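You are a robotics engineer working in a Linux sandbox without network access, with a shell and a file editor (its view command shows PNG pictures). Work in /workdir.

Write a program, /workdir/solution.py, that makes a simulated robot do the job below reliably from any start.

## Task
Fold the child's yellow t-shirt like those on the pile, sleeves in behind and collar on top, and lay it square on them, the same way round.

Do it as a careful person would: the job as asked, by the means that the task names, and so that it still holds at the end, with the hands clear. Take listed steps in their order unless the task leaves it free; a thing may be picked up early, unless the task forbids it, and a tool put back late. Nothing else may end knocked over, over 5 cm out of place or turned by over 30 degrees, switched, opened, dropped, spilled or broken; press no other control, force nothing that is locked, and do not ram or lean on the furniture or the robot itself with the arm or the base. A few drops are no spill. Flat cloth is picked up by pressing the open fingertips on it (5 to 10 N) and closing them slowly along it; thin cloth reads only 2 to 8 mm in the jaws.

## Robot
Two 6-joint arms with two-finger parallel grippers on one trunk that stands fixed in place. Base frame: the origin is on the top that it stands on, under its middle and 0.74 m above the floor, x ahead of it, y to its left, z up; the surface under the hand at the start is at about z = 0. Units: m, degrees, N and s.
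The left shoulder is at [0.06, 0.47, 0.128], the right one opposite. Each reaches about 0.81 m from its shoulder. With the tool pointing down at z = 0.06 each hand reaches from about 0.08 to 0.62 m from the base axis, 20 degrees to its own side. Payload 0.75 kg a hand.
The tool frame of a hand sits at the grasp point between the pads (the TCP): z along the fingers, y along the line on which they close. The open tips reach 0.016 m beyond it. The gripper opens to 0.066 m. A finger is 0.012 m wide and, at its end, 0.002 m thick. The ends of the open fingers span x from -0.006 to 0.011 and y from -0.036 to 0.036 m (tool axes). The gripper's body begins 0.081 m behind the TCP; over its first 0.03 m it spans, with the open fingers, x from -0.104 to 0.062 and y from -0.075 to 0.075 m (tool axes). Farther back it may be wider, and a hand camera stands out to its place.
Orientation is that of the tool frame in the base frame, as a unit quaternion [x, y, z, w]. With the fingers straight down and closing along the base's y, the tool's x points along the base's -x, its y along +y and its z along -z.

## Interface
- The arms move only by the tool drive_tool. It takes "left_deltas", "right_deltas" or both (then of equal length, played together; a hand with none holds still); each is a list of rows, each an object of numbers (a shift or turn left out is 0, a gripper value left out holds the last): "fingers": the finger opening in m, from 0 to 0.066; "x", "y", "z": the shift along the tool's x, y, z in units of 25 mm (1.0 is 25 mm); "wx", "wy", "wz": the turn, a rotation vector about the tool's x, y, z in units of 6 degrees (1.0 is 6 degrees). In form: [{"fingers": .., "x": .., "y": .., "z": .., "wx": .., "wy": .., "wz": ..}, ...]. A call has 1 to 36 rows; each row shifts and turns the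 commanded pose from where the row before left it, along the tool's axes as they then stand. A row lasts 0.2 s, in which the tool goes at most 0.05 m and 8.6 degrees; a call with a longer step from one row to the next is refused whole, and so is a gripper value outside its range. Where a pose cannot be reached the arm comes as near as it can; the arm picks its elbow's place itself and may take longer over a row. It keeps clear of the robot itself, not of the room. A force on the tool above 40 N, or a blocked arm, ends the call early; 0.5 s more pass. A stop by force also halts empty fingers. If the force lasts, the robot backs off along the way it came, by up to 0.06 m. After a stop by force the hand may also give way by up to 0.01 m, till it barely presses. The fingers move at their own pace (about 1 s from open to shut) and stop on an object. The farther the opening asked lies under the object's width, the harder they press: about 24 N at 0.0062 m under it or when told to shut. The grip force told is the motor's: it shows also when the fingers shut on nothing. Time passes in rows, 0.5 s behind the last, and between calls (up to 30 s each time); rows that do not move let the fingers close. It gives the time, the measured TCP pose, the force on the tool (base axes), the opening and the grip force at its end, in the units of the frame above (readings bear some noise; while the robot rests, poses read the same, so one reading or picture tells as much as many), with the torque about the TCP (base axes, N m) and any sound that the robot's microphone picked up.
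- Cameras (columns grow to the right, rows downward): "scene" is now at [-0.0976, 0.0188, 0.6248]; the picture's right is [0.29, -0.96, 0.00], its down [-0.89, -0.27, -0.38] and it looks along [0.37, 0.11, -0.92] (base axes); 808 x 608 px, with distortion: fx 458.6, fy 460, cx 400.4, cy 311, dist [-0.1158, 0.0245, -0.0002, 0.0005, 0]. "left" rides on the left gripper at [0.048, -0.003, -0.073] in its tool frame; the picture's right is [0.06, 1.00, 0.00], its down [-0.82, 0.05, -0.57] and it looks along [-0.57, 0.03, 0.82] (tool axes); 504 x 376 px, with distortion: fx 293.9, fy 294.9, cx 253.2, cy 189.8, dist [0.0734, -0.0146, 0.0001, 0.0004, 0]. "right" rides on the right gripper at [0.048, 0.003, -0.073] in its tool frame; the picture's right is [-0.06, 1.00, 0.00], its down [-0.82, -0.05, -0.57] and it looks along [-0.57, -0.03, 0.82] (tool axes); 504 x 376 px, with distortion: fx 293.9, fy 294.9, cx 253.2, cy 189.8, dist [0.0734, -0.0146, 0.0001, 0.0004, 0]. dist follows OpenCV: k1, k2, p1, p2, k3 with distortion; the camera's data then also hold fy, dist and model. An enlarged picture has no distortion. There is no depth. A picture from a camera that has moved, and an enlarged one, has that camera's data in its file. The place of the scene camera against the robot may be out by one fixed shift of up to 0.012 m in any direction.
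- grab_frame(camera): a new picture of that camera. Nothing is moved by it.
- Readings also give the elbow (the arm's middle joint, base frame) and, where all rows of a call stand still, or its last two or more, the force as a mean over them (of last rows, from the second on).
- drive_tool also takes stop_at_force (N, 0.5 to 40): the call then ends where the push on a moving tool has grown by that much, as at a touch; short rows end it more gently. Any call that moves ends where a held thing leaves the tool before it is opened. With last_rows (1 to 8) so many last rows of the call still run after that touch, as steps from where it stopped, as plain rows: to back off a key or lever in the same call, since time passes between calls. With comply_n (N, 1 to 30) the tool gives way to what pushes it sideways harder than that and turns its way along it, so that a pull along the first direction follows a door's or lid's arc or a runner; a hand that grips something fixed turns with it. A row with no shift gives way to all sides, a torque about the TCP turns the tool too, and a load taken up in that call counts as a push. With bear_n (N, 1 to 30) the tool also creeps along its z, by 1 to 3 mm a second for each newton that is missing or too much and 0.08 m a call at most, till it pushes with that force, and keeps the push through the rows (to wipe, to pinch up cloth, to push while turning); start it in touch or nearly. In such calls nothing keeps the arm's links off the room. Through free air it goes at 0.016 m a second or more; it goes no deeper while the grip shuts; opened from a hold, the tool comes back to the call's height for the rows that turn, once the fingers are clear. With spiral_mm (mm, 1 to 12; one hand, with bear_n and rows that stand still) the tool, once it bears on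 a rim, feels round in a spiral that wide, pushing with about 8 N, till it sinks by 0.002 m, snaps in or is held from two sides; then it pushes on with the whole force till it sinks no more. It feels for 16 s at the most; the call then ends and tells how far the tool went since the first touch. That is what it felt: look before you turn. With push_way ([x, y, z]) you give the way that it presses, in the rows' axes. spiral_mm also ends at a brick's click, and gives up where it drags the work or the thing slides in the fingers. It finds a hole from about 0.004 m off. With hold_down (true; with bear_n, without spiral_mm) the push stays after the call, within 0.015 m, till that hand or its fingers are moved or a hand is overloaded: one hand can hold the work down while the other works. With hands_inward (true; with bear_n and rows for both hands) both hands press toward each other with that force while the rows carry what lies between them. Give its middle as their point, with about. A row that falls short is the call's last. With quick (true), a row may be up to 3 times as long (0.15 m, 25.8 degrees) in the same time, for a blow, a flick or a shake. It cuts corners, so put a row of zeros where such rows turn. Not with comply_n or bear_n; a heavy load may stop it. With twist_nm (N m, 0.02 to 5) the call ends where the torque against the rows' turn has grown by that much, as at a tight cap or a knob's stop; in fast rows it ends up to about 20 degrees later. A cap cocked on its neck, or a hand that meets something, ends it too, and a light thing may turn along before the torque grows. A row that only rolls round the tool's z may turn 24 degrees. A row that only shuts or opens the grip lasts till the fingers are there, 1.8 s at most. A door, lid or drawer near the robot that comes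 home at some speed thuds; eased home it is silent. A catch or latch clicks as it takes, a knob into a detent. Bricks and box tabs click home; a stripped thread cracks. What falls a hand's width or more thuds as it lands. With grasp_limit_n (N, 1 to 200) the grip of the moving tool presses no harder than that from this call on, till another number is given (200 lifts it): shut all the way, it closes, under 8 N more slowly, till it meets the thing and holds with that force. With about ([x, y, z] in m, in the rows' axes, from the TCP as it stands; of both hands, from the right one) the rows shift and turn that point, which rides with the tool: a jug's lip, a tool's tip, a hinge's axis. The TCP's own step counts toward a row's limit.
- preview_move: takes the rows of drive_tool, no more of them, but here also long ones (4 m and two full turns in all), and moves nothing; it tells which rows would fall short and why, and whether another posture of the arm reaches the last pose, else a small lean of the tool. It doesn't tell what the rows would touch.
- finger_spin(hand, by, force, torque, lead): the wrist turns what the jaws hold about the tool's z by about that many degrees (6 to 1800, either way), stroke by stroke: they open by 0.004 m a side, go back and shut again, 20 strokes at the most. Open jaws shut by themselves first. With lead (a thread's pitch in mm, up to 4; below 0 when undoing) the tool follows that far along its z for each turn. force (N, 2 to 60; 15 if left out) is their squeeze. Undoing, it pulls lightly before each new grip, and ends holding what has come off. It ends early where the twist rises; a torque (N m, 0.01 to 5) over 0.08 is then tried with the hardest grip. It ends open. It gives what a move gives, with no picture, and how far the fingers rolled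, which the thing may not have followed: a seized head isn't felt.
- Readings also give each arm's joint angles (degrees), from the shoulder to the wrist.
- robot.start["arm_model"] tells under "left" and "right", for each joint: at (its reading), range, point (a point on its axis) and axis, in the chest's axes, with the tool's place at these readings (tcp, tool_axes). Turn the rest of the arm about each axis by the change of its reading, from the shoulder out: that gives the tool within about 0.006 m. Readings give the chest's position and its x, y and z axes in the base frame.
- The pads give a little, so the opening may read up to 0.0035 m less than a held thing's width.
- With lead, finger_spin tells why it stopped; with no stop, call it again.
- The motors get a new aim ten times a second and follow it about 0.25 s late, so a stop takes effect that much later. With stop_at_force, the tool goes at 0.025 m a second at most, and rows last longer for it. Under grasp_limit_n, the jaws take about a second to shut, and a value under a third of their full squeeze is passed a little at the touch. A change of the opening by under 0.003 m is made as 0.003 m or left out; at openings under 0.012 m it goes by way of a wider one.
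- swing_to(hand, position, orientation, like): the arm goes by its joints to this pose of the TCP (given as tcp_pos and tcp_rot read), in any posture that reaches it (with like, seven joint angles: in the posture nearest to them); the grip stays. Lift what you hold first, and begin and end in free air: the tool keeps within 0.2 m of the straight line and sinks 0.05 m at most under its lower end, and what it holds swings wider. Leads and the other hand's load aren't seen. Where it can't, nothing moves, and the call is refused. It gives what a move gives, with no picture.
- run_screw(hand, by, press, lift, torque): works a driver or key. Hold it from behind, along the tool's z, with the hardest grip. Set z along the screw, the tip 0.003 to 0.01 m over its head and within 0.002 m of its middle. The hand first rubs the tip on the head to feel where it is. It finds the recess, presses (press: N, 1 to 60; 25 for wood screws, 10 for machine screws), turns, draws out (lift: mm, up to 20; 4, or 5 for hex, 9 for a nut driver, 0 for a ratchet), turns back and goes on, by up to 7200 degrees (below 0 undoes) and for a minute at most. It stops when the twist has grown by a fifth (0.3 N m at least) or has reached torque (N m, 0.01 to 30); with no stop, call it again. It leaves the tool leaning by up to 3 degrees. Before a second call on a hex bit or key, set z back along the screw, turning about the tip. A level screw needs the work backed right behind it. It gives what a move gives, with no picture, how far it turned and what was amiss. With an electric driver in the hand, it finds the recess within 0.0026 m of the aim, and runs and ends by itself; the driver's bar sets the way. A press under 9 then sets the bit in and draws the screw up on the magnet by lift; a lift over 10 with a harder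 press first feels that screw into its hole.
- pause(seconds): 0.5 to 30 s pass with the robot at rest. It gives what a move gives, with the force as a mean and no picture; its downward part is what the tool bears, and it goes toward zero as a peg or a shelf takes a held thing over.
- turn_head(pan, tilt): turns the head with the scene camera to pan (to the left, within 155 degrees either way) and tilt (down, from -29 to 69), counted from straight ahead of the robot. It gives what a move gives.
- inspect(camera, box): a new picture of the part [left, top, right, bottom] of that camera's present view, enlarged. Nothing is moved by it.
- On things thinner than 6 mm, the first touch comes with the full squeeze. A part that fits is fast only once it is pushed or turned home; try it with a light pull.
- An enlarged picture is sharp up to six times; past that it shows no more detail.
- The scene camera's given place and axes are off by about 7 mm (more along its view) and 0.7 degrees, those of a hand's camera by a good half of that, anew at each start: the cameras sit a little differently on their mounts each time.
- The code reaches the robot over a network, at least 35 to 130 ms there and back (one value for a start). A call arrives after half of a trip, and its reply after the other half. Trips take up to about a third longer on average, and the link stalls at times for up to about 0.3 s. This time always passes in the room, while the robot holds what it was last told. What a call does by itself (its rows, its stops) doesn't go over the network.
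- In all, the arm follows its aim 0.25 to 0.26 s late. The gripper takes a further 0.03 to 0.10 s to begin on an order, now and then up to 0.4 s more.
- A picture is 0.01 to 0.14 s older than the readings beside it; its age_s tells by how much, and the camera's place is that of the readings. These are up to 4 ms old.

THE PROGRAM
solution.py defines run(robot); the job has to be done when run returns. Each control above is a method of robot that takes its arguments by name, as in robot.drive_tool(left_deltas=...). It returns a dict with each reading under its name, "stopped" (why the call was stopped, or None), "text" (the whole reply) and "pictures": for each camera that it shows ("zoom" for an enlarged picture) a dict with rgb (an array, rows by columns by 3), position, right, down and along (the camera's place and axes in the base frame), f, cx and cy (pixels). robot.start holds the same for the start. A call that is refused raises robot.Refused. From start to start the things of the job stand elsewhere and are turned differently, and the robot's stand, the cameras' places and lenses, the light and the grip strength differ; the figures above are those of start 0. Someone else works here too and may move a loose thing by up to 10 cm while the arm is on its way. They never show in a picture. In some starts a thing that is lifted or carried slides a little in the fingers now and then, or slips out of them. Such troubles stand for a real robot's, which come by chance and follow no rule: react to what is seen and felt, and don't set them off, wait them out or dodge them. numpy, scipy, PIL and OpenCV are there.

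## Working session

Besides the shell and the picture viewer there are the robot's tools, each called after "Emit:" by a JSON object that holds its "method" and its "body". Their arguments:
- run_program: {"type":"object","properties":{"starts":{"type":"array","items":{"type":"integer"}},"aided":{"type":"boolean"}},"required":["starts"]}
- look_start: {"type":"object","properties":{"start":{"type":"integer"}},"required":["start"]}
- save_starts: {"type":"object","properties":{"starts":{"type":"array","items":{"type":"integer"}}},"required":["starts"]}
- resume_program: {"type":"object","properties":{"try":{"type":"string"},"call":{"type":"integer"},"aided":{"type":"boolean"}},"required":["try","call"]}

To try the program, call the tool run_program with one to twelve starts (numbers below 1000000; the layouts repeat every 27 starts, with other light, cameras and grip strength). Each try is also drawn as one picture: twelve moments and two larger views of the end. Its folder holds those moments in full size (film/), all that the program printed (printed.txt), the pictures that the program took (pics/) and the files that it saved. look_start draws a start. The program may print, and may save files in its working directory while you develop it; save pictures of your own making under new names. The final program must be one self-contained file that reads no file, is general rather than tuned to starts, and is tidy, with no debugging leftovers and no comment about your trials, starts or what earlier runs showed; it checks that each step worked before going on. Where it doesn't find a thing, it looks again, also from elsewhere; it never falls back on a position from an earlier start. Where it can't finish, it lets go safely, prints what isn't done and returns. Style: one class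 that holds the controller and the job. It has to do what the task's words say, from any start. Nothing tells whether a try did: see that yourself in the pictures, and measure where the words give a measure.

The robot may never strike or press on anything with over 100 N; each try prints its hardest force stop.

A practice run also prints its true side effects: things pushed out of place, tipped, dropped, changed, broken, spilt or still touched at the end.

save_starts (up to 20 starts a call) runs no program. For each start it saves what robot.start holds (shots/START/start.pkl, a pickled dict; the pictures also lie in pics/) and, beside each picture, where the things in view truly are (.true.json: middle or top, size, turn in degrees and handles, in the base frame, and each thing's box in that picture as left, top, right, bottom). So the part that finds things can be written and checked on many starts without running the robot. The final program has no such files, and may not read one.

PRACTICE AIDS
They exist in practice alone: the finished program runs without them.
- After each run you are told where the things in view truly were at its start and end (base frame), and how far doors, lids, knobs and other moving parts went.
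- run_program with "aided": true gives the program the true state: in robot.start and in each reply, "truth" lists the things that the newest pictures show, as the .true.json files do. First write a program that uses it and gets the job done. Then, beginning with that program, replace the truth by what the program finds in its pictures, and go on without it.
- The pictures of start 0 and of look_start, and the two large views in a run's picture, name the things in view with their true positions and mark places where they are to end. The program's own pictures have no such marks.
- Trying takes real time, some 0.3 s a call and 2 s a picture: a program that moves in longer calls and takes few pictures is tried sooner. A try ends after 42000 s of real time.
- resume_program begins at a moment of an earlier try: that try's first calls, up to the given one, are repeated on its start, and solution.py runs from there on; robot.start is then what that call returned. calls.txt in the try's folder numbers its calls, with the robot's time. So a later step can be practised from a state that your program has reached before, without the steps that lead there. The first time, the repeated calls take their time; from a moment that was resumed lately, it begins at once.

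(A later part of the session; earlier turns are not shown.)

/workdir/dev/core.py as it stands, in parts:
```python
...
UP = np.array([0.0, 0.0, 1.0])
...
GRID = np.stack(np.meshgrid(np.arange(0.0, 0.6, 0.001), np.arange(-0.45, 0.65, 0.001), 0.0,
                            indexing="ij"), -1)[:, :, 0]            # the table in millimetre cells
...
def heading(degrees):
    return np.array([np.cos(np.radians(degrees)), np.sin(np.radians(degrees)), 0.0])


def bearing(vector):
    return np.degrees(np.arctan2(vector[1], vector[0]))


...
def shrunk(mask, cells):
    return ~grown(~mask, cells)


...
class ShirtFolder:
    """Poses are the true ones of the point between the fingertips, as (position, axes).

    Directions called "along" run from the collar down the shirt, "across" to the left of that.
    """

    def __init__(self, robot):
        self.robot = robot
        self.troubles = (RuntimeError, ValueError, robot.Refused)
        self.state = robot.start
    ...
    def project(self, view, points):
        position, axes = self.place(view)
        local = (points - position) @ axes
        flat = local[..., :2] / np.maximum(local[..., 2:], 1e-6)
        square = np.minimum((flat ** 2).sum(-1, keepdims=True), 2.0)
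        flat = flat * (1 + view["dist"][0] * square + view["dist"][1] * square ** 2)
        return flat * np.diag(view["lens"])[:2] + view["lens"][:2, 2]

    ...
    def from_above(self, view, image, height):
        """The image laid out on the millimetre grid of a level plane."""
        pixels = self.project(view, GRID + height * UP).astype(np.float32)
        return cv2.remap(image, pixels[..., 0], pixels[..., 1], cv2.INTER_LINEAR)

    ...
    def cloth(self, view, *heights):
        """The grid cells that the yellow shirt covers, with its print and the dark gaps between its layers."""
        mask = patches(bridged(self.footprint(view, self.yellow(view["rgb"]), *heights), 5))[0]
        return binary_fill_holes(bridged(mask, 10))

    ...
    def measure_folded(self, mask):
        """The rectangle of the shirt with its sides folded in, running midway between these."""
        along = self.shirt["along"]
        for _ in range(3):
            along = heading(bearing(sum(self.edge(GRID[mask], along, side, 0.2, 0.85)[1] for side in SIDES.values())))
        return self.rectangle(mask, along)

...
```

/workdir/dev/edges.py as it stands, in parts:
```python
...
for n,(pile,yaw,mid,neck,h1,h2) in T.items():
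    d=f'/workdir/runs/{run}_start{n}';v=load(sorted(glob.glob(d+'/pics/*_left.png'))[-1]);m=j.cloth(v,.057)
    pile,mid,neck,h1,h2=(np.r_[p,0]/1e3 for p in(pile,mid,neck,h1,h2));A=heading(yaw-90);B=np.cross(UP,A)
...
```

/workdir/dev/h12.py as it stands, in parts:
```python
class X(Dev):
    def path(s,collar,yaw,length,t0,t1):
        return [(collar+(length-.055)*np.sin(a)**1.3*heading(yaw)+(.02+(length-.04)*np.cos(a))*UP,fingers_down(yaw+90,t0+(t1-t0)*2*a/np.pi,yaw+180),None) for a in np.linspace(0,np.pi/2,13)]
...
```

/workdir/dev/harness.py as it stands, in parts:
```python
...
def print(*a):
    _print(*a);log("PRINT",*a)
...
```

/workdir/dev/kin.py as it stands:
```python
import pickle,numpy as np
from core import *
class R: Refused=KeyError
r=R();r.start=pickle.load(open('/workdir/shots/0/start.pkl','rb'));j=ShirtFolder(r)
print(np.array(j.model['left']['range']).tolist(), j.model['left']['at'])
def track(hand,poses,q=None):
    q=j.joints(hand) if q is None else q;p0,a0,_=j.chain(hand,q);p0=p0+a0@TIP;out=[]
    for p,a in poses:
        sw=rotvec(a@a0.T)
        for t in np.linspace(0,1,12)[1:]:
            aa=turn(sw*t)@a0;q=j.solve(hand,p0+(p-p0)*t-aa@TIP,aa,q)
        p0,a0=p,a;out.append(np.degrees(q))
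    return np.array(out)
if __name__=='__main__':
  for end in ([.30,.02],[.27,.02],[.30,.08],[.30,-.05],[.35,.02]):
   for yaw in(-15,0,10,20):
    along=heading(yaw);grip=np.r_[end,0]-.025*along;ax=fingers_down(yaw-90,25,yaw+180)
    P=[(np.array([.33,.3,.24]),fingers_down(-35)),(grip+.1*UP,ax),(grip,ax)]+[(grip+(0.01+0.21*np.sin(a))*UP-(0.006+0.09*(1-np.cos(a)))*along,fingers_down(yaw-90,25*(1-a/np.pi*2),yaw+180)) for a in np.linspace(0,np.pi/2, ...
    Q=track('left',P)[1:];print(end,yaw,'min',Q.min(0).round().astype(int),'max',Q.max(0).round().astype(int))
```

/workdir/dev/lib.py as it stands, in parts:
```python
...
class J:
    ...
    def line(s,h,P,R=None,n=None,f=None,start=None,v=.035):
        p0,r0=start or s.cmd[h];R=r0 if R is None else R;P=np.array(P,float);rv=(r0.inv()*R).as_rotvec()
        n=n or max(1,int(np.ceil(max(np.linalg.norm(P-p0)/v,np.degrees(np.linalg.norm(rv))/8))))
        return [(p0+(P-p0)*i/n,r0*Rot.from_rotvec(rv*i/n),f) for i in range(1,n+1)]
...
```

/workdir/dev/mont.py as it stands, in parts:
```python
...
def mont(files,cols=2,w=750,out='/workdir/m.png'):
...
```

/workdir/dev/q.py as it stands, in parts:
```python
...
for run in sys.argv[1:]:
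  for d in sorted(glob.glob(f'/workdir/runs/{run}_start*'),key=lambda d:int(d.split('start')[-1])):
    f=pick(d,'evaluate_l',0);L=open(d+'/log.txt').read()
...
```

Emit:
{"method": "run_program", "body": {"starts": [729,730,731,732,733,734,735,736,737,738,739,740]}}

```text
start 729: the program ran to its end; ended at 195 s after 141 calls; force stops 0; side effects: none; picture: runs/065_start729/film.png
truly, at the start (base frame, m): yellow t-shirt middle [0.241, 0.02, 0.002], its own corners (two of the hem, then the upper outer ends) [[0.423, 0.155, 0.002], [0.424, -0.114, 0.005], [0.154, -0.189, 0.003], [0.153, 0.229, 0.003]], the middle of its top edge [0.081, 0.02, 0.002], 100% lying open; folded pink t-shirt middle [0.295, 0.366, 0.03], turned 113.0 degrees; folded teal t-shirt middle [0.295, 0.369, 0.01], turned 110.0 degrees
truly, at the end (base frame, m): yellow t-shirt middle [0.307, 0.368, 0.056], its own corners (two of the hem, then the upper outer ends) [[0.222, 0.304, 0.041], [0.207, 0.388, 0.046], [0.321, 0.33, 0.06], [0.288, 0.402, 0.064]], the middle of its top edge [0.223, 0.335, 0.049], 27% lying open; folded pink t-shirt middle [0.295, 0.366, 0.03], turned 113.0 degrees; folded teal t-shirt middle [0.295, 0.369, 0.01], turned 110.0 degrees
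The shirt lies folded on the pile.

start 730: the program ran to its end; ended at 191 s after 147 calls; force stops 0; side effects: none; picture: runs/065_start730/film.png
truly, at the start (base frame, m): yellow t-shirt middle [0.241, 0.02, 0.002], its own corners (two of the hem, then the upper outer ends) [[0.423, 0.155, 0.002], [0.424, -0.114, 0.005], [0.154, -0.189, 0.003], [0.153, 0.229, 0.003]], the middle of its top edge [0.081, 0.02, 0.002], 100% lying open; folded pink t-shirt middle [0.255, 0.354, 0.03], turned 64.0 degrees; folded teal t-shirt middle [0.262, 0.363, 0.01], turned 62.0 degrees
truly, at the end (base frame, m): yellow t-shirt middle [0.268, 0.353, 0.054], its own corners (two of the hem, then the upper outer ends) [[0.162, 0.36, 0.044], [0.229, 0.466, 0.032], [0.249, 0.315, 0.064], [0.279, 0.393, 0.05]], the middle of its top edge [0.186, 0.395, 0.064], 29% lying open; folded pink t-shirt middle [0.255, 0.354, 0.03], turned 64.0 degrees; folded teal t-shirt middle [0.262, 0.363, 0.01], turned 62.0 degrees
The shirt lies folded on the pile.

start 731: the program ran to its end; ended at 190 s after 142 calls; force stops 0; side effects: none; picture: runs/065_start731/film.png
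truly, at the start (base frame, m): yellow t-shirt middle [0.241, 0.02, 0.002], its own corners (two of the hem, then the upper outer ends) [[0.423, 0.155, 0.002], [0.424, -0.114, 0.005], [0.154, -0.189, 0.003], [0.153, 0.229, 0.003]], the middle of its top edge [0.081, 0.02, 0.002], 100% lying open; folded pink t-shirt middle [0.312, 0.305, 0.03], turned 93.0 degrees; folded teal t-shirt middle [0.313, 0.313, 0.01], turned 91.0 degrees
truly, at the end (base frame, m): yellow t-shirt middle [0.324, 0.3, 0.058], its own corners (two of the hem, then the upper outer ends) [[0.262, 0.27, 0.043], [0.252, 0.321, 0.042], [0.318, 0.273, 0.052], [0.31, 0.339, 0.069]], the middle of its top edge [0.239, 0.307, 0.042], 27% lying open; folded pink t-shirt middle [0.312, 0.305, 0.03], turned 93.0 degrees; folded teal t-shirt middle [0.313, 0.313, 0.01], turned 91.0 degrees
The shirt lies folded on the pile.

start 732: the program ran to its end; ended at 185 s after 142 calls; force stops 0; side effects: none; picture: runs/065_start732/film.png
truly, at the start (base frame, m): yellow t-shirt middle [0.241, 0.02, 0.002], its own corners (two of the hem, then the upper outer ends) [[0.424, 0.155, 0.002], [0.423, -0.114, 0.005], [0.154, -0.189, 0.003], [0.154, 0.229, 0.003]], the middle of its top edge [0.081, 0.02, 0.002], 100% lying open; folded pink t-shirt middle [0.28, 0.391, 0.03], turned 115.0 degrees; folded teal t-shirt middle [0.279, 0.394, 0.01], turned 112.0 degrees
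truly, at the end (base frame, m): yellow t-shirt middle [0.29, 0.394, 0.056], its own corners (two of the hem, then the upper outer ends) [[0.225, 0.34, 0.043], [0.194, 0.447, 0.049], [0.296, 0.35, 0.062], [0.255, 0.419, 0.051]], the middle of its top edge [0.216, 0.369, 0.042], 28% lying open; folded pink t-shirt middle [0.28, 0.391, 0.03], turned 115.0 degrees; folded teal t-shirt middle [0.279, 0.394, 0.01], turned 112.0 degrees
The shirt lies folded on the pile.

start 733: the program ran to its end; ended at 196 s after 143 calls; force stops 0; side effects: none; picture: runs/065_start733/film.png
truly, at the start (base frame, m): yellow t-shirt middle [0.241, 0.02, 0.002], its own corners (two of the hem, then the upper outer ends) [[0.424, 0.155, 0.002], [0.423, -0.114, 0.005], [0.154, -0.189, 0.003], [0.154, 0.229, 0.003]], the middle of its top edge [0.081, 0.02, 0.002], 100% lying open; folded pink t-shirt middle [0.275, 0.416, 0.03], turned 65.0 degrees; folded teal t-shirt middle [0.282, 0.425, 0.01], turned 62.0 degrees
truly, at the end (base frame, m): yellow t-shirt middle [0.285, 0.41, 0.057], its own corners (two of the hem, then the upper outer ends) [[0.199, 0.431, 0.05], [0.227, 0.469, 0.051], [0.255, 0.384, 0.059], [0.292, 0.452, 0.057]], the middle of its top edge [0.202, 0.442, 0.059], 26% lying open; folded pink t-shirt middle [0.275, 0.416, 0.03], turned 65.0 degrees; folded teal t-shirt middle [0.282, 0.425, 0.01], turned 62.0 degrees
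The shirt lies folded on the pile.

start 734: the program ran to its end; ended at 184 s after 140 calls; force stops 0; side effects: none; picture: runs/065_start734/film.png
truly, at the start (base frame, m): yellow t-shirt middle [0.241, 0.02, 0.002], its own corners (two of the hem, then the upper outer ends) [[0.424, 0.155, 0.002], [0.423, -0.114, 0.005], [0.154, -0.189, 0.003], [0.154, 0.229, 0.003]], the middle of its top edge [0.081, 0.02, 0.002], 100% lying open; folded pink t-shirt middle [0.247, 0.363, 0.03], turned 126.0 degrees; folded teal t-shirt middle [0.246, 0.374, 0.01], turned 123.0 degrees
truly, at the end (base frame, m): yellow t-shirt middle [0.264, 0.367, 0.057], its own corners (two of the hem, then the upper outer ends) [[0.203, 0.305, 0.042], [0.2, 0.335, 0.042], [0.27, 0.331, 0.063], [0.227, 0.393, 0.06]], the middle of its top edge [0.188, 0.316, 0.042], 28% lying open; folded pink t-shirt middle [0.247, 0.363, 0.03], turned 126.0 degrees; folded teal t-shirt middle [0.246, 0.374, 0.01], turned 123.0 degrees
The shirt lies folded on the pile.

start 735: the program ran to its end; ended at 185 s after 141 calls; force stops 0; side effects: none; picture: runs/065_start735/film.png
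truly, at the start (base frame, m): yellow t-shirt middle [0.241, 0.02, 0.002], its own corners (two of the hem, then the upper outer ends) [[0.424, 0.155, 0.002], [0.423, -0.114, 0.005], [0.154, -0.189, 0.003], [0.154, 0.229, 0.003]], the middle of its top edge [0.081, 0.02, 0.002], 100% lying open; folded pink t-shirt middle [0.299, 0.396, 0.03], turned 106.0 degrees; folded teal t-shirt middle [0.298, 0.399, 0.01], turned 103.0 degrees
truly, at the end (base frame, m): yellow t-shirt middle [0.307, 0.396, 0.057], its own corners (two of the hem, then the upper outer ends) [[0.217, 0.326, 0.041], [0.217, 0.425, 0.048], [0.307, 0.369, 0.056], [0.29, 0.428, 0.064]], the middle of its top edge [0.225, 0.385, 0.046], 27% lying open; folded pink t-shirt middle [0.299, 0.396, 0.03], turned 106.0 degrees; folded teal t-shirt middle [0.298, 0.399, 0.01], turned 103.0 degrees
The shirt lies folded on the pile.

start 736: the program ran to its end; ended at 192 s after 142 calls; force stops 0; side effects: none; picture: runs/065_start736/film.png
truly, at the start (base frame, m): yellow t-shirt middle [0.241, 0.02, 0.002], its own corners (two of the hem, then the upper outer ends) [[0.424, 0.155, 0.002], [0.423, -0.114, 0.005], [0.154, -0.189, 0.003], [0.154, 0.229, 0.003]], the middle of its top edge [0.081, 0.02, 0.002], 100% lying open; folded pink t-shirt middle [0.306, 0.344, 0.03], turned 112.0 degrees; folded teal t-shirt middle [0.306, 0.347, 0.01], turned 109.0 degrees
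truly, at the end (base frame, m): yellow t-shirt middle [0.32, 0.344, 0.056], its own corners (two of the hem, then the upper outer ends) [[0.251, 0.267, 0.042], [0.239, 0.358, 0.044], [0.321, 0.303, 0.065], [0.292, 0.381, 0.067]], the middle of its top edge [0.234, 0.316, 0.042], 27% lying open; folded pink t-shirt middle [0.306, 0.344, 0.03], turned 112.0 degrees; folded teal t-shirt middle [0.306, 0.347, 0.01], turned 109.0 degrees
The shirt lies folded on the pile.

start 737: the program ran to its end; ended at 200 s after 143 calls; force stops 0; side effects: none; picture: runs/065_start737/film.png
truly, at the start (base frame, m): yellow t-shirt middle [0.241, 0.02, 0.002], its own corners (two of the hem, then the upper outer ends) [[0.424, 0.155, 0.002], [0.423, -0.114, 0.005], [0.154, -0.189, 0.003], [0.154, 0.229, 0.003]], the middle of its top edge [0.081, 0.02, 0.002], 100% lying open; folded pink t-shirt middle [0.237, 0.358, 0.03], turned 66.0 degrees; folded teal t-shirt middle [0.244, 0.368, 0.01], turned 64.0 degrees
truly, at the end (base frame, m): yellow t-shirt middle [0.255, 0.348, 0.057], its own corners (two of the hem, then the upper outer ends) [[0.164, 0.336, 0.043], [0.198, 0.41, 0.042], [0.237, 0.314, 0.065], [0.253, 0.398, 0.062]], the middle of its top edge [0.173, 0.387, 0.044], 26% lying open; folded pink t-shirt middle [0.237, 0.358, 0.03], turned 66.0 degrees; folded teal t-shirt middle [0.244, 0.368, 0.01], turned 64.0 degrees
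The shirt lies folded on the pile.

start 738: the program ran to its end; ended at 185 s after 140 calls; force stops 0; side effects: none; picture: runs/065_start738/film.png
truly, at the start (base frame, m): yellow t-shirt middle [0.241, 0.02, 0.002], its own corners (two of the hem, then the upper outer ends) [[0.424, 0.155, 0.002], [0.423, -0.114, 0.005], [0.154, -0.189, 0.003], [0.154, 0.229, 0.003]], the middle of its top edge [0.081, 0.02, 0.002], 100% lying open; folded pink t-shirt middle [0.264, 0.353, 0.03], turned 60.0 degrees; folded teal t-shirt middle [0.272, 0.359, 0.01], turned 58.0 degrees
truly, at the end (base frame, m): yellow t-shirt middle [0.275, 0.348, 0.057], its own corners (two of the hem, then the upper outer ends) [[0.163, 0.359, 0.048], [0.217, 0.393, 0.046], [0.254, 0.329, 0.052], [0.288, 0.392, 0.065]], the middle of its top edge [0.203, 0.387, 0.042], 26% lying open; folded pink t-shirt middle [0.264, 0.353, 0.03], turned 60.0 degrees; folded teal t-shirt middle [0.272, 0.359, 0.01], turned 58.0 degrees
The shirt lies folded on the pile.

start 739: the program ran to its end; ended at 190 s after 146 calls; force stops 0; side effects: none; picture: runs/065_start739/film.png
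truly, at the start (base frame, m): yellow t-shirt middle [0.241, 0.02, 0.002], its own corners (two of the hem, then the upper outer ends) [[0.423, 0.155, 0.002], [0.424, -0.114, 0.005], [0.154, -0.189, 0.003], [0.153, 0.229, 0.003]], the middle of its top edge [0.081, 0.02, 0.002], 100% lying open; folded pink t-shirt middle [0.279, 0.386, 0.03], turned 71.0 degrees; folded teal t-shirt middle [0.285, 0.399, 0.01], turned 68.0 degrees
truly, at the end (base frame, m): yellow t-shirt middle [0.29, 0.382, 0.057], its own corners (two of the hem, then the upper outer ends) [[0.185, 0.356, 0.041], [0.213, 0.445, 0.046], [0.278, 0.346, 0.058], [0.291, 0.43, 0.057]], the middle of its top edge [0.209, 0.424, 0.057], 26% lying open; folded pink t-shirt middle [0.279, 0.386, 0.03], turned 71.0 degrees; folded teal t-shirt middle [0.285, 0.399, 0.01], turned 68.0 degrees
The shirt lies folded on the pile.

start 740: the program ran to its end; ended at 185 s after 142 calls; force stops 0; side effects: none; picture: runs/065_start740/film.png
truly, at the start (base frame, m): yellow t-shirt middle [0.241, 0.02, 0.002], its own corners (two of the hem, then the upper outer ends) [[0.423, 0.155, 0.002], [0.424, -0.114, 0.005], [0.154, -0.189, 0.003], [0.153, 0.229, 0.003]], the middle of its top edge [0.081, 0.02, 0.002], 100% lying open; folded pink t-shirt middle [0.259, 0.346, 0.03], turned 111.0 degrees; folded teal t-shirt middle [0.259, 0.35, 0.01], turned 108.0 degrees
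truly, at the end (base frame, m): yellow t-shirt middle [0.268, 0.347, 0.058], its own corners (two of the hem, then the upper outer ends) [[0.199, 0.293, 0.043], [0.187, 0.37, 0.042], [0.265, 0.309, 0.068], [0.239, 0.381, 0.061]], the middle of its top edge [0.193, 0.318, 0.042], 27% lying open; folded pink t-shirt middle [0.259, 0.346, 0.03], turned 111.0 degrees; folded teal t-shirt middle [0.259, 0.35, 0.01], turned 108.0 degrees
The shirt lies folded on the pile.
```

```bash
cd /workdir && md5sum solution.py runs/065_start740/solution.py && python3 dev/un.py 065 && cat > /tmp/t065.txt <<'E'
{729:((295,366),113,(307,368),(223,335),(222,304),(207,388)),
730:((255,354),64,(268,353),(186,395),(162,360),(229,466)),
731:((312,305),93,(324,300),(239,307),(262,270),(252,321)),
732:((280,391),115,(290,394),(216,369),(225,340),(194,447)),
733:((275,416),65,(285,410),(202,442),(199,431),(227,469)),
734:((247,363),126,(264,367),(188,316),(203,305),(200,335)),
735:((299,396),106,(307,396),(225,385),(217,326),(217,425)),
736:((306,344),112,(320,344),(234,316),(251,267),(239,358)),
737:((237,358),66,(255,348),(173,387),(164,336),(198,410)),
738:((264,353),60,(275,348),(203,387),(163,359),(217,393)),
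739:((279,386),71,(290,382),(209,424),(185,356),(213,445)),
740:((259,346),111,(268,347),(193,318),(199,293),(187,370))}
E
python3 dev/edges.py 065 /tmp/t065.txt
```

```text
2d99dc10817433df364dea14663bba0e  solution.py
2d99dc10817433df364dea14663bba0e  runs/065_start740/solution.py
729 190x155 fill 0.87 ang 23
730 183x167 fill 0.86 ang -32
731 181x167 fill 0.87 ang -2
732 184x173 fill 0.82 ang 27
733 183x159 fill 0.84 ang -28
734 191x155 fill 0.87 ang 30
735 184x159 fill 0.86 ang 9
736 179x151 fill 0.89 ang 18
737 187x152 fill 0.86 ang -16
738 191x160 fill 0.83 ang -30
739 186x154 fill 0.85 ang -17
740 181x165 fill 0.87 ang 16
729 collar -5 fold +7 right +1 left -7 twist -1 | collar -5 fold +7 right +0 left -8 twist -2 | jut 2 neck off +0 hem across -29,+55 along -91,-72
730 collar -0 fold +2 right +6 left +18 twist -8 | collar -3 fold +5 right -5 left +13 twist -13 | jut 4 neck off -17 hem across -35,+89 along -86,-72
731 collar +1 fold +7 right -16 left -8 twist -6 | collar +3 fold +7 right -9 left -4 twist -3 | jut 3 neck off +6 hem across -32,+19 along -52,-59
732 collar +0 fold +8 right +17 left +26 twist -5 | collar +1 fold +15 right -10 left +12 twist -19 | jut 6 neck off -17 hem across -23,+87 along -71,-54
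733 collar -3 fold +4 right -9 left -13 twist -1 | collar -2 fold +5 right +3 left +2 twist +5 | jut 6 neck off +2 hem across -19,+28 along -75,-66
734 collar -2 fold +15 right -11 left -10 twist -4 | collar +2 fold +15 right -4 left -8 twist -0 | jut 3 neck off +2 hem across -21,+5 along -70,-54
735 collar -10 fold +1 right +3 left +4 twist -5 | collar -15 fold +5 right -8 left +2 twist -11 | jut 3 neck off -3 hem across -45,+50 along -98,-71
736 collar -3 fold +3 right -0 left -9 twist -3 | collar -3 fold +3 right -1 left -9 twist -4 | jut 3 neck off +1 hem across -51,+38 along -80,-57
737 collar +4 fold +16 right +15 left +8 twist +6 | collar +4 fold +13 right +4 left -6 twist +0 | jut 4 neck off +3 hem across -50,+32 along -58,-57
738 collar +0 fold +13 right +9 left +7 twist +0 | collar -2 fold +12 right +3 left +0 twist -3 | jut 4 neck off -8 hem across -45,+11 along -90,-61
739 collar +2 fold +10 right +5 left -3 twist +2 | collar +2 fold +9 right +5 left -3 twist +2 | jut 3 neck off +14 hem across -59,+34 along -79,-82
740 collar +2 fold +11 right -16 left -14 twist -1 | collar +4 fold +8 right -3 left -0 twist +5 | jut 7 neck off +9 hem across -28,+48 along -75,-59
```

View /workdir/m_un.png

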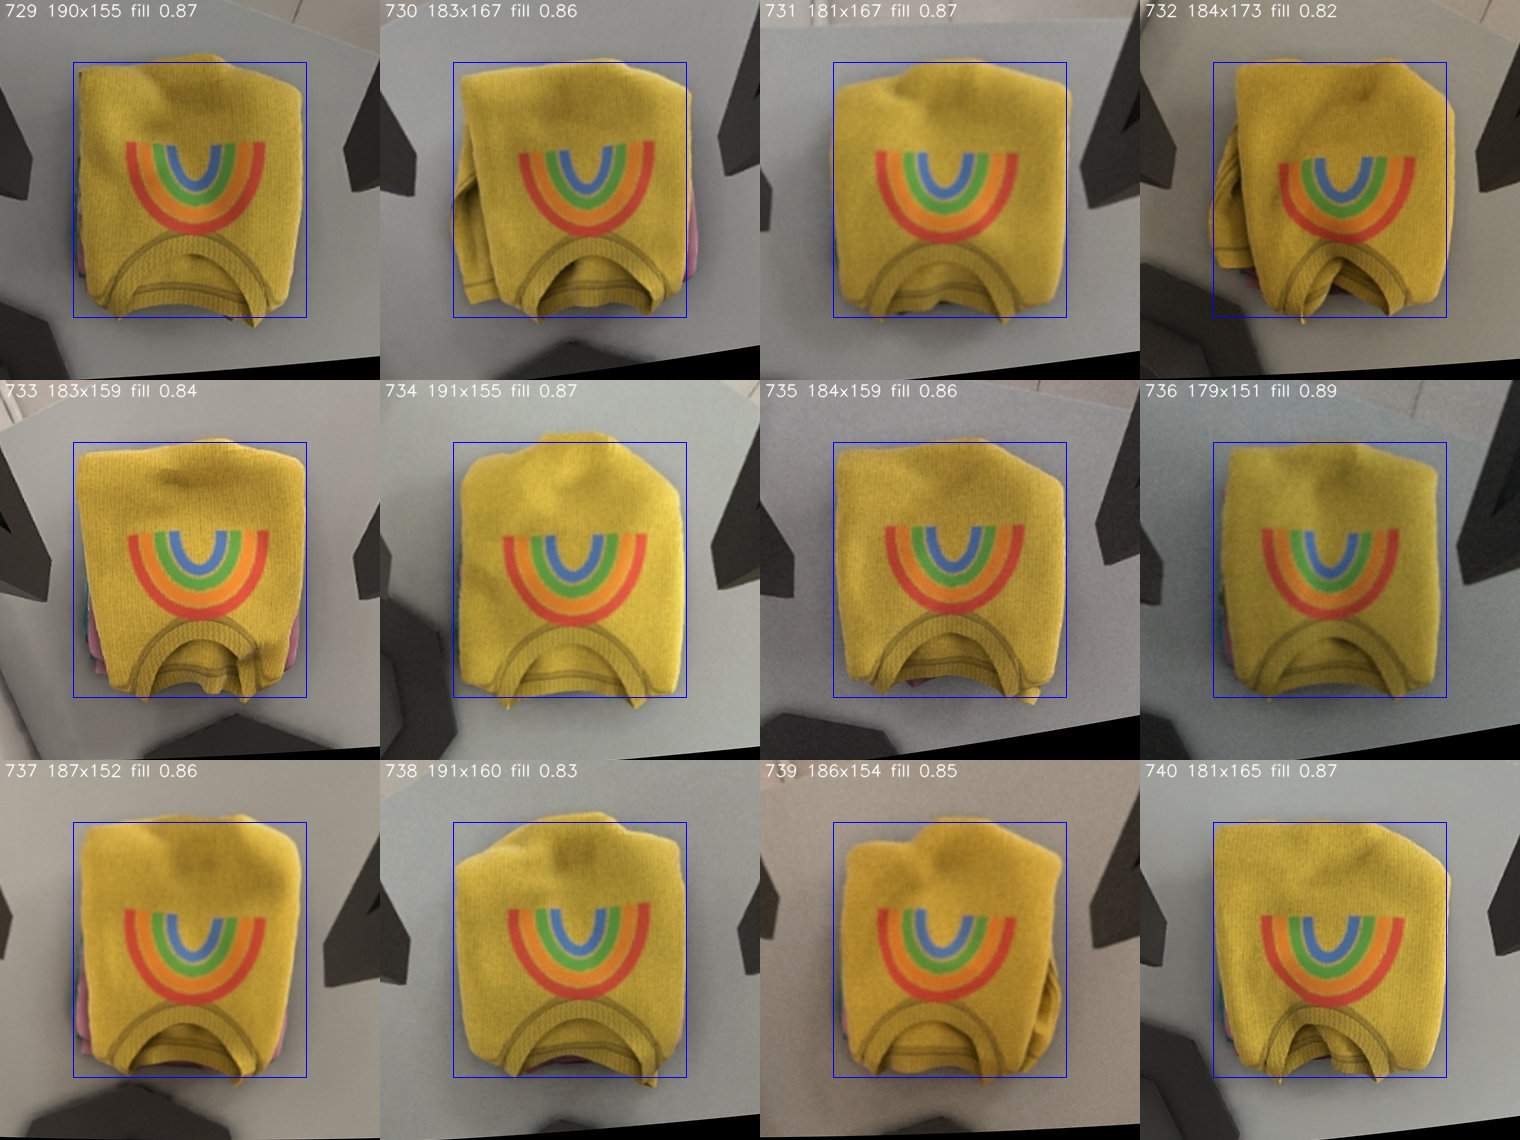

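View /workdir/m.png

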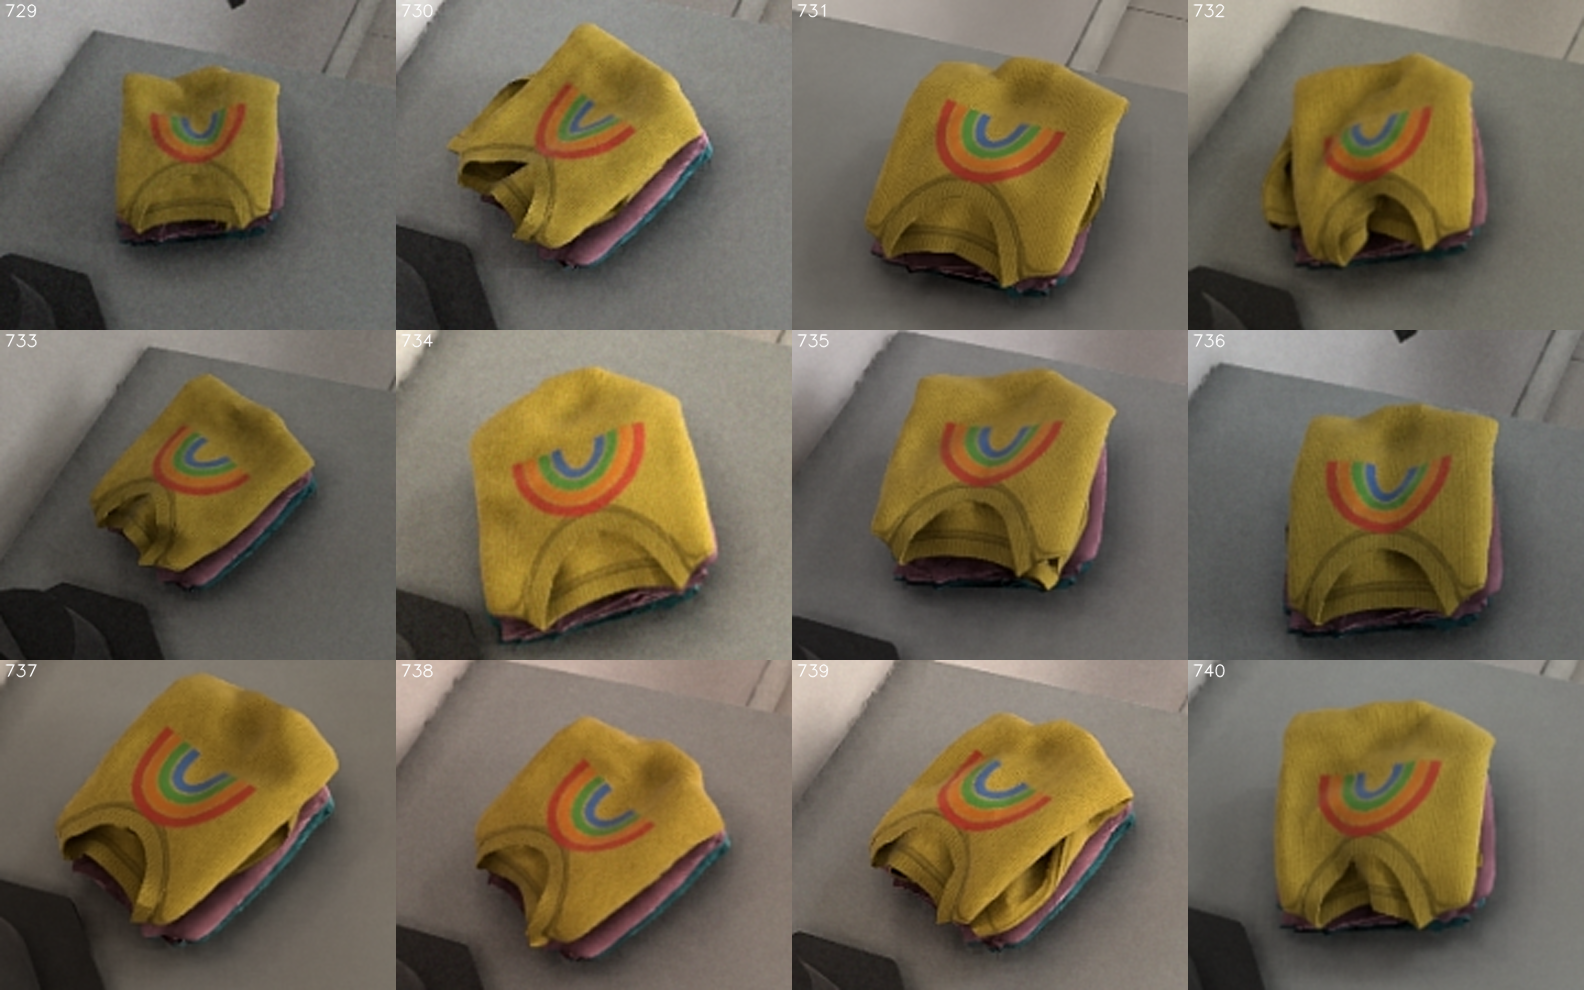

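Emit:
{"method": "save_starts", "body": {"starts": [730,732,739,23,726,727]}}

```text
shots/730: start.pkl, pics/000_scene.true.json, pics/000_right.true.json, pics/000_left.true.json
shots/732: start.pkl, pics/000_scene.true.json, pics/000_right.true.json, pics/000_left.true.json
shots/739: start.pkl, pics/000_scene.true.json, pics/000_right.true.json, pics/000_left.true.json
shots/23: start.pkl, pics/000_scene.true.json, pics/000_right.true.json, pics/000_left.true.json
shots/726: start.pkl, pics/000_scene.true.json, pics/000_right.true.json, pics/000_left.true.json
shots/727: start.pkl, pics/000_scene.true.json, pics/000_right.true.json, pics/000_left.true.json
```

```bash
cd /workdir && cp solution.py dev/core_065.py && ls runs/065_start730/pics | grep png | tr '\n' ' '; tail -8 runs/065_start730/calls.txt; cat dev/tv.py | head -20; cat dev/elb2.py | head -30
```

```text
000_left.png 000_right.png 000_scene.png 003_scene.png 004_zoom.png 005_zoom.png 007_left.png 010_left.png 014_left.png 016_left.png 018_left.png 021_left.png 023_left.png 028_right.png 030_right.png 034_right.png 036_right.png 038_right.png 041_right.png 043_right.png 047_scene.png 048_scene.png 049_zoom.png 050_scene.png 051_zoom.png 053_left.png 055_scene.png 056_zoom.png 062_scene.png 067_zoom.png 069_zoom.png 072_zoom.png 083_scene.png 084_zoom.png 085_scene.png 086_zoom.png 092_scene.png 100_zoom.png 102_zoom.png 104_zoom.png 117_scene.png 118_zoom.png 119_scene.png 120_zoom.png 123_scene.png 127_zoom.png 135_scene.png 136_zoom.png 137_scene.png 138_zoom.png 141_scene.png 149_scene.png 150_zoom.png 153_scene.png 155_zoom.png 157_zoom.png 159_zoom.png 165_scene.png 167_left.png 140 180.8 s drive_tool
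141 182.2 s drive_tool
142 184.1 s drive_tool
143 187.8 s drive_tool
144 187.8 s grab_frame
145 189.5 s drive_tool
146 189.5 s grab_frame
147 191.0 s drive_tool
"""tv.py x0 x1 y0 y1 z cols pics: calibrated top views"""
import sys,pickle,os;sys.path.insert(0,'/workdir/dev')
from core import *;from mont import mont;from vis import grid
def loadv(f):
    v,pl,je,me=pickle.load(open(f[:-4]+'.pkl','rb'));v['rgb']=cv2.imread(f)[:,:,::-1].copy()
    j=ShirtFolder.__new__(ShirtFolder);j.joint_error=je;j.mount_error=me;return j,v
def top(f,x,y,z,res):
    j,v=loadv(f);X,Y=np.meshgrid(np.arange(x[1],x[0],-res),np.arange(y[1],y[0],-res),indexing='ij')
    uv=j.project(v,np.stack([X,Y,X*0+z],-1)).astype(np.float32);im=grid(cv2.remap(v['rgb'],uv[...,0],uv[...,1],cv2.INTER_CUBIC),x,y,res)
    cv2.putText(im,f.split('/')[-2][:3]+' '+os.path.basename(f)[:-4],(30,im.shape[0]-6),0,.45,(255,255,255),1,cv2.LINE_AA);return im
if __name__=='__main__':
    a=list(map(float,sys.argv[1:6]));cols=int(sys.argv[6]);res=max(.0006,(a[3]-a[2])*cols/1600)
    ims=[top(f,a[:2],a[2:4],a[4],res) for f in sys.argv[7:]];mont(ims,cols,ims[0].shape[1])
from kin import *
def elbow(q): return j.chain('left',np.radians(q))[2][3,0]
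park=(np.array([.33,.3,.24]),fingers_down(-35))
piles=[(.295,.366,23),(.255,.354,-26),(.312,.305,3),(.28,.391,25),(.275,.416,-25),(.247,.363,36),(.298,.396,16),(.306,.344,22),(.237,.358,-24),(.264,.353,-30),(.279,.386,-19),(.259,.346,21),(.327,.365,0),(.277,.418,10),(.235,.42,36),(.235,.42,15),(.235,.42,0),(.235,.42,-15),(.235,.42,-30),(.235,.36,10),(.235,.36,36),(.235,.30,36),(.235,.3,0),(.235,.3,-30)]
for x,y,yaw in piles:
    A=heading(yaw);j.pile=dict(along=A,across=np.cross(UP,A),collar=np.array([x,y+.004,0])-.086*A);o=[]
    for t in(35,38,41,45):
        L=j.landing();Q=track('left',[park,(L+.235*UP,fingers_down(yaw+90,t,yaw+180)),(L+.198*UP,fingers_down(yaw+90,t,yaw+180))])[1:]
        o.append(f"{max(elbow(q)[1] for q in Q):.3f} w{Q[:,5].max():.0f}")
    print(x,y,yaw,'r',np.linalg.norm(L[:2]-[.06,.47]).round(3),' | '.join(o), elbow(Q[0]).round(3), Q[0].round())
```

```bash
cd /workdir && cat > dev/sh.py <<'E'
import sys,glob,json,os;sys.path.insert(0,'/workdir/dev')
from core import *;from mont import mont
def load(f):
    s=json.load(open(f[:-4]+'.json'));rgb=cv2.imread(f)[:,:,::-1].copy()
    lens=np.array([[s["f"],0,s["cx"]],[0,s.get("fy",s["f"]),s["cy"]],[0,0,1]]);ax=Rotation.from_matrix(np.transpose([s["right"],s["down"],s["along"]])).as_matrix()
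    return dict(camera='scene',rgb=rgb,lens=lens,dist=np.array(s.get('dist',np.zeros(5)),float),given=(np.array(s['position']),ax),hinges=None)
j=ShirtFolder.__new__(ShirtFolder);j.mount_error=dict(scene=np.zeros(6))
def chest(v,r,z):
    A,B=r['along'],r['across'];rgb=j.from_above(v,v['rgb'],z).astype(np.float32)
    lg=np.log(rgb+8);det=np.clip(cv2.GaussianBlur(lg,(0,0),1.5)-cv2.GaussianBlur(lg,(0,0),6),-.1,.1)*shrunk(r['mask'],4)[...,None]
    u,w=np.meshgrid(np.arange(.02,.085,.001),np.arange(.002,.05,.001))
    def score(o):
        s=[np.array([map_coordinates(p,((r['collar']+u[...,None]*A+(o+k*w)[...,None]*B-GRID[0,0])*1000).T[:2],order=1) for p in det.transpose(2,0,1)]).ravel() for k in(1,-1)]
        return np.corrcoef(s)[0,1]
    o=max(np.arange(-.03,.03,.001),key=score);return o,score(o)
if __name__=='__main__':
  R=[]
  for run in sys.argv[1:]:
    for d in sorted(glob.glob(f'/workdir/runs/{run}_start*')):
        if 'Stopped' in open(d+'/printed.txt').read(): continue
        v=load(sorted(glob.glob(d+'/pics/*_left.png'))[-1]);m=j.cloth(v,.057);j.shirt=dict(along=heading(bearing(v['given'][1][:,1])));r=j.measure_folded(m)
        o,sc=chest(v,r,.057);A,B=r['along'],r['across'];P=GRID[m]-r['collar'];u,w=P@A,P@B;k=(u>.02)&(u<.085)
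        l,rr=w[k].max()-o,o-w[k].min()
        g=(115-np.arange(230))*.001;uv=j.project(v,r['centre']+.057*UP+g[:,None,None]*A+g[None,:,None]*B).astype(np.float32)
        im=cv2.remap(np.ascontiguousarray(v['rgb'][:,:,::-1]),uv[...,0],uv[...,1],cv2.INTER_CUBIC);x=int(round(115-o*1e3));cv2.line(im,(x,120),(x,190),(255,0,0))
        cv2.putText(im,f"{d.split('/')[-1].replace('start','')} {l*1e3:.0f}/{rr*1e3:.0f} s{sc:.2f}",(2,12),0,.42,(255,255,255),1,cv2.LINE_AA);R.append(((l-rr)*1e3,sc,im,l*1e3,rr*1e3))
  R.sort(key=lambda r:-abs(r[0]));print(len(R),np.round([r[0] for r in R]).astype(int),'min score',min(r[1] for r in R),np.mean([r[0] for r in R]),np.median([r[3:] for r in R],0))
  mont([r[2] for r in R[:21]],7,230)
E
python3 dev/sh.py 048 049 052 053 064 065
```

```text
71 [-47  41  41 -40  38 -28 -28 -26 -22 -21  18  17  17 -17 -17 -16  15  15
  15  14  14 -14 -13  13 -13  13 -12  12 -12 -11 -11  10  10  10  -9   8
  -8   8  -8  -8   8  -7   7  -7   7  -7   6  -6   6   5   5   5   4   4
  -4  -3  -3  -3  -3  -3  -2   2   1  -1   1   1   0   0   0   0   0] min score 0.2781196233520434 -0.5101335225152777 [77.10621614 76.20287598]
```

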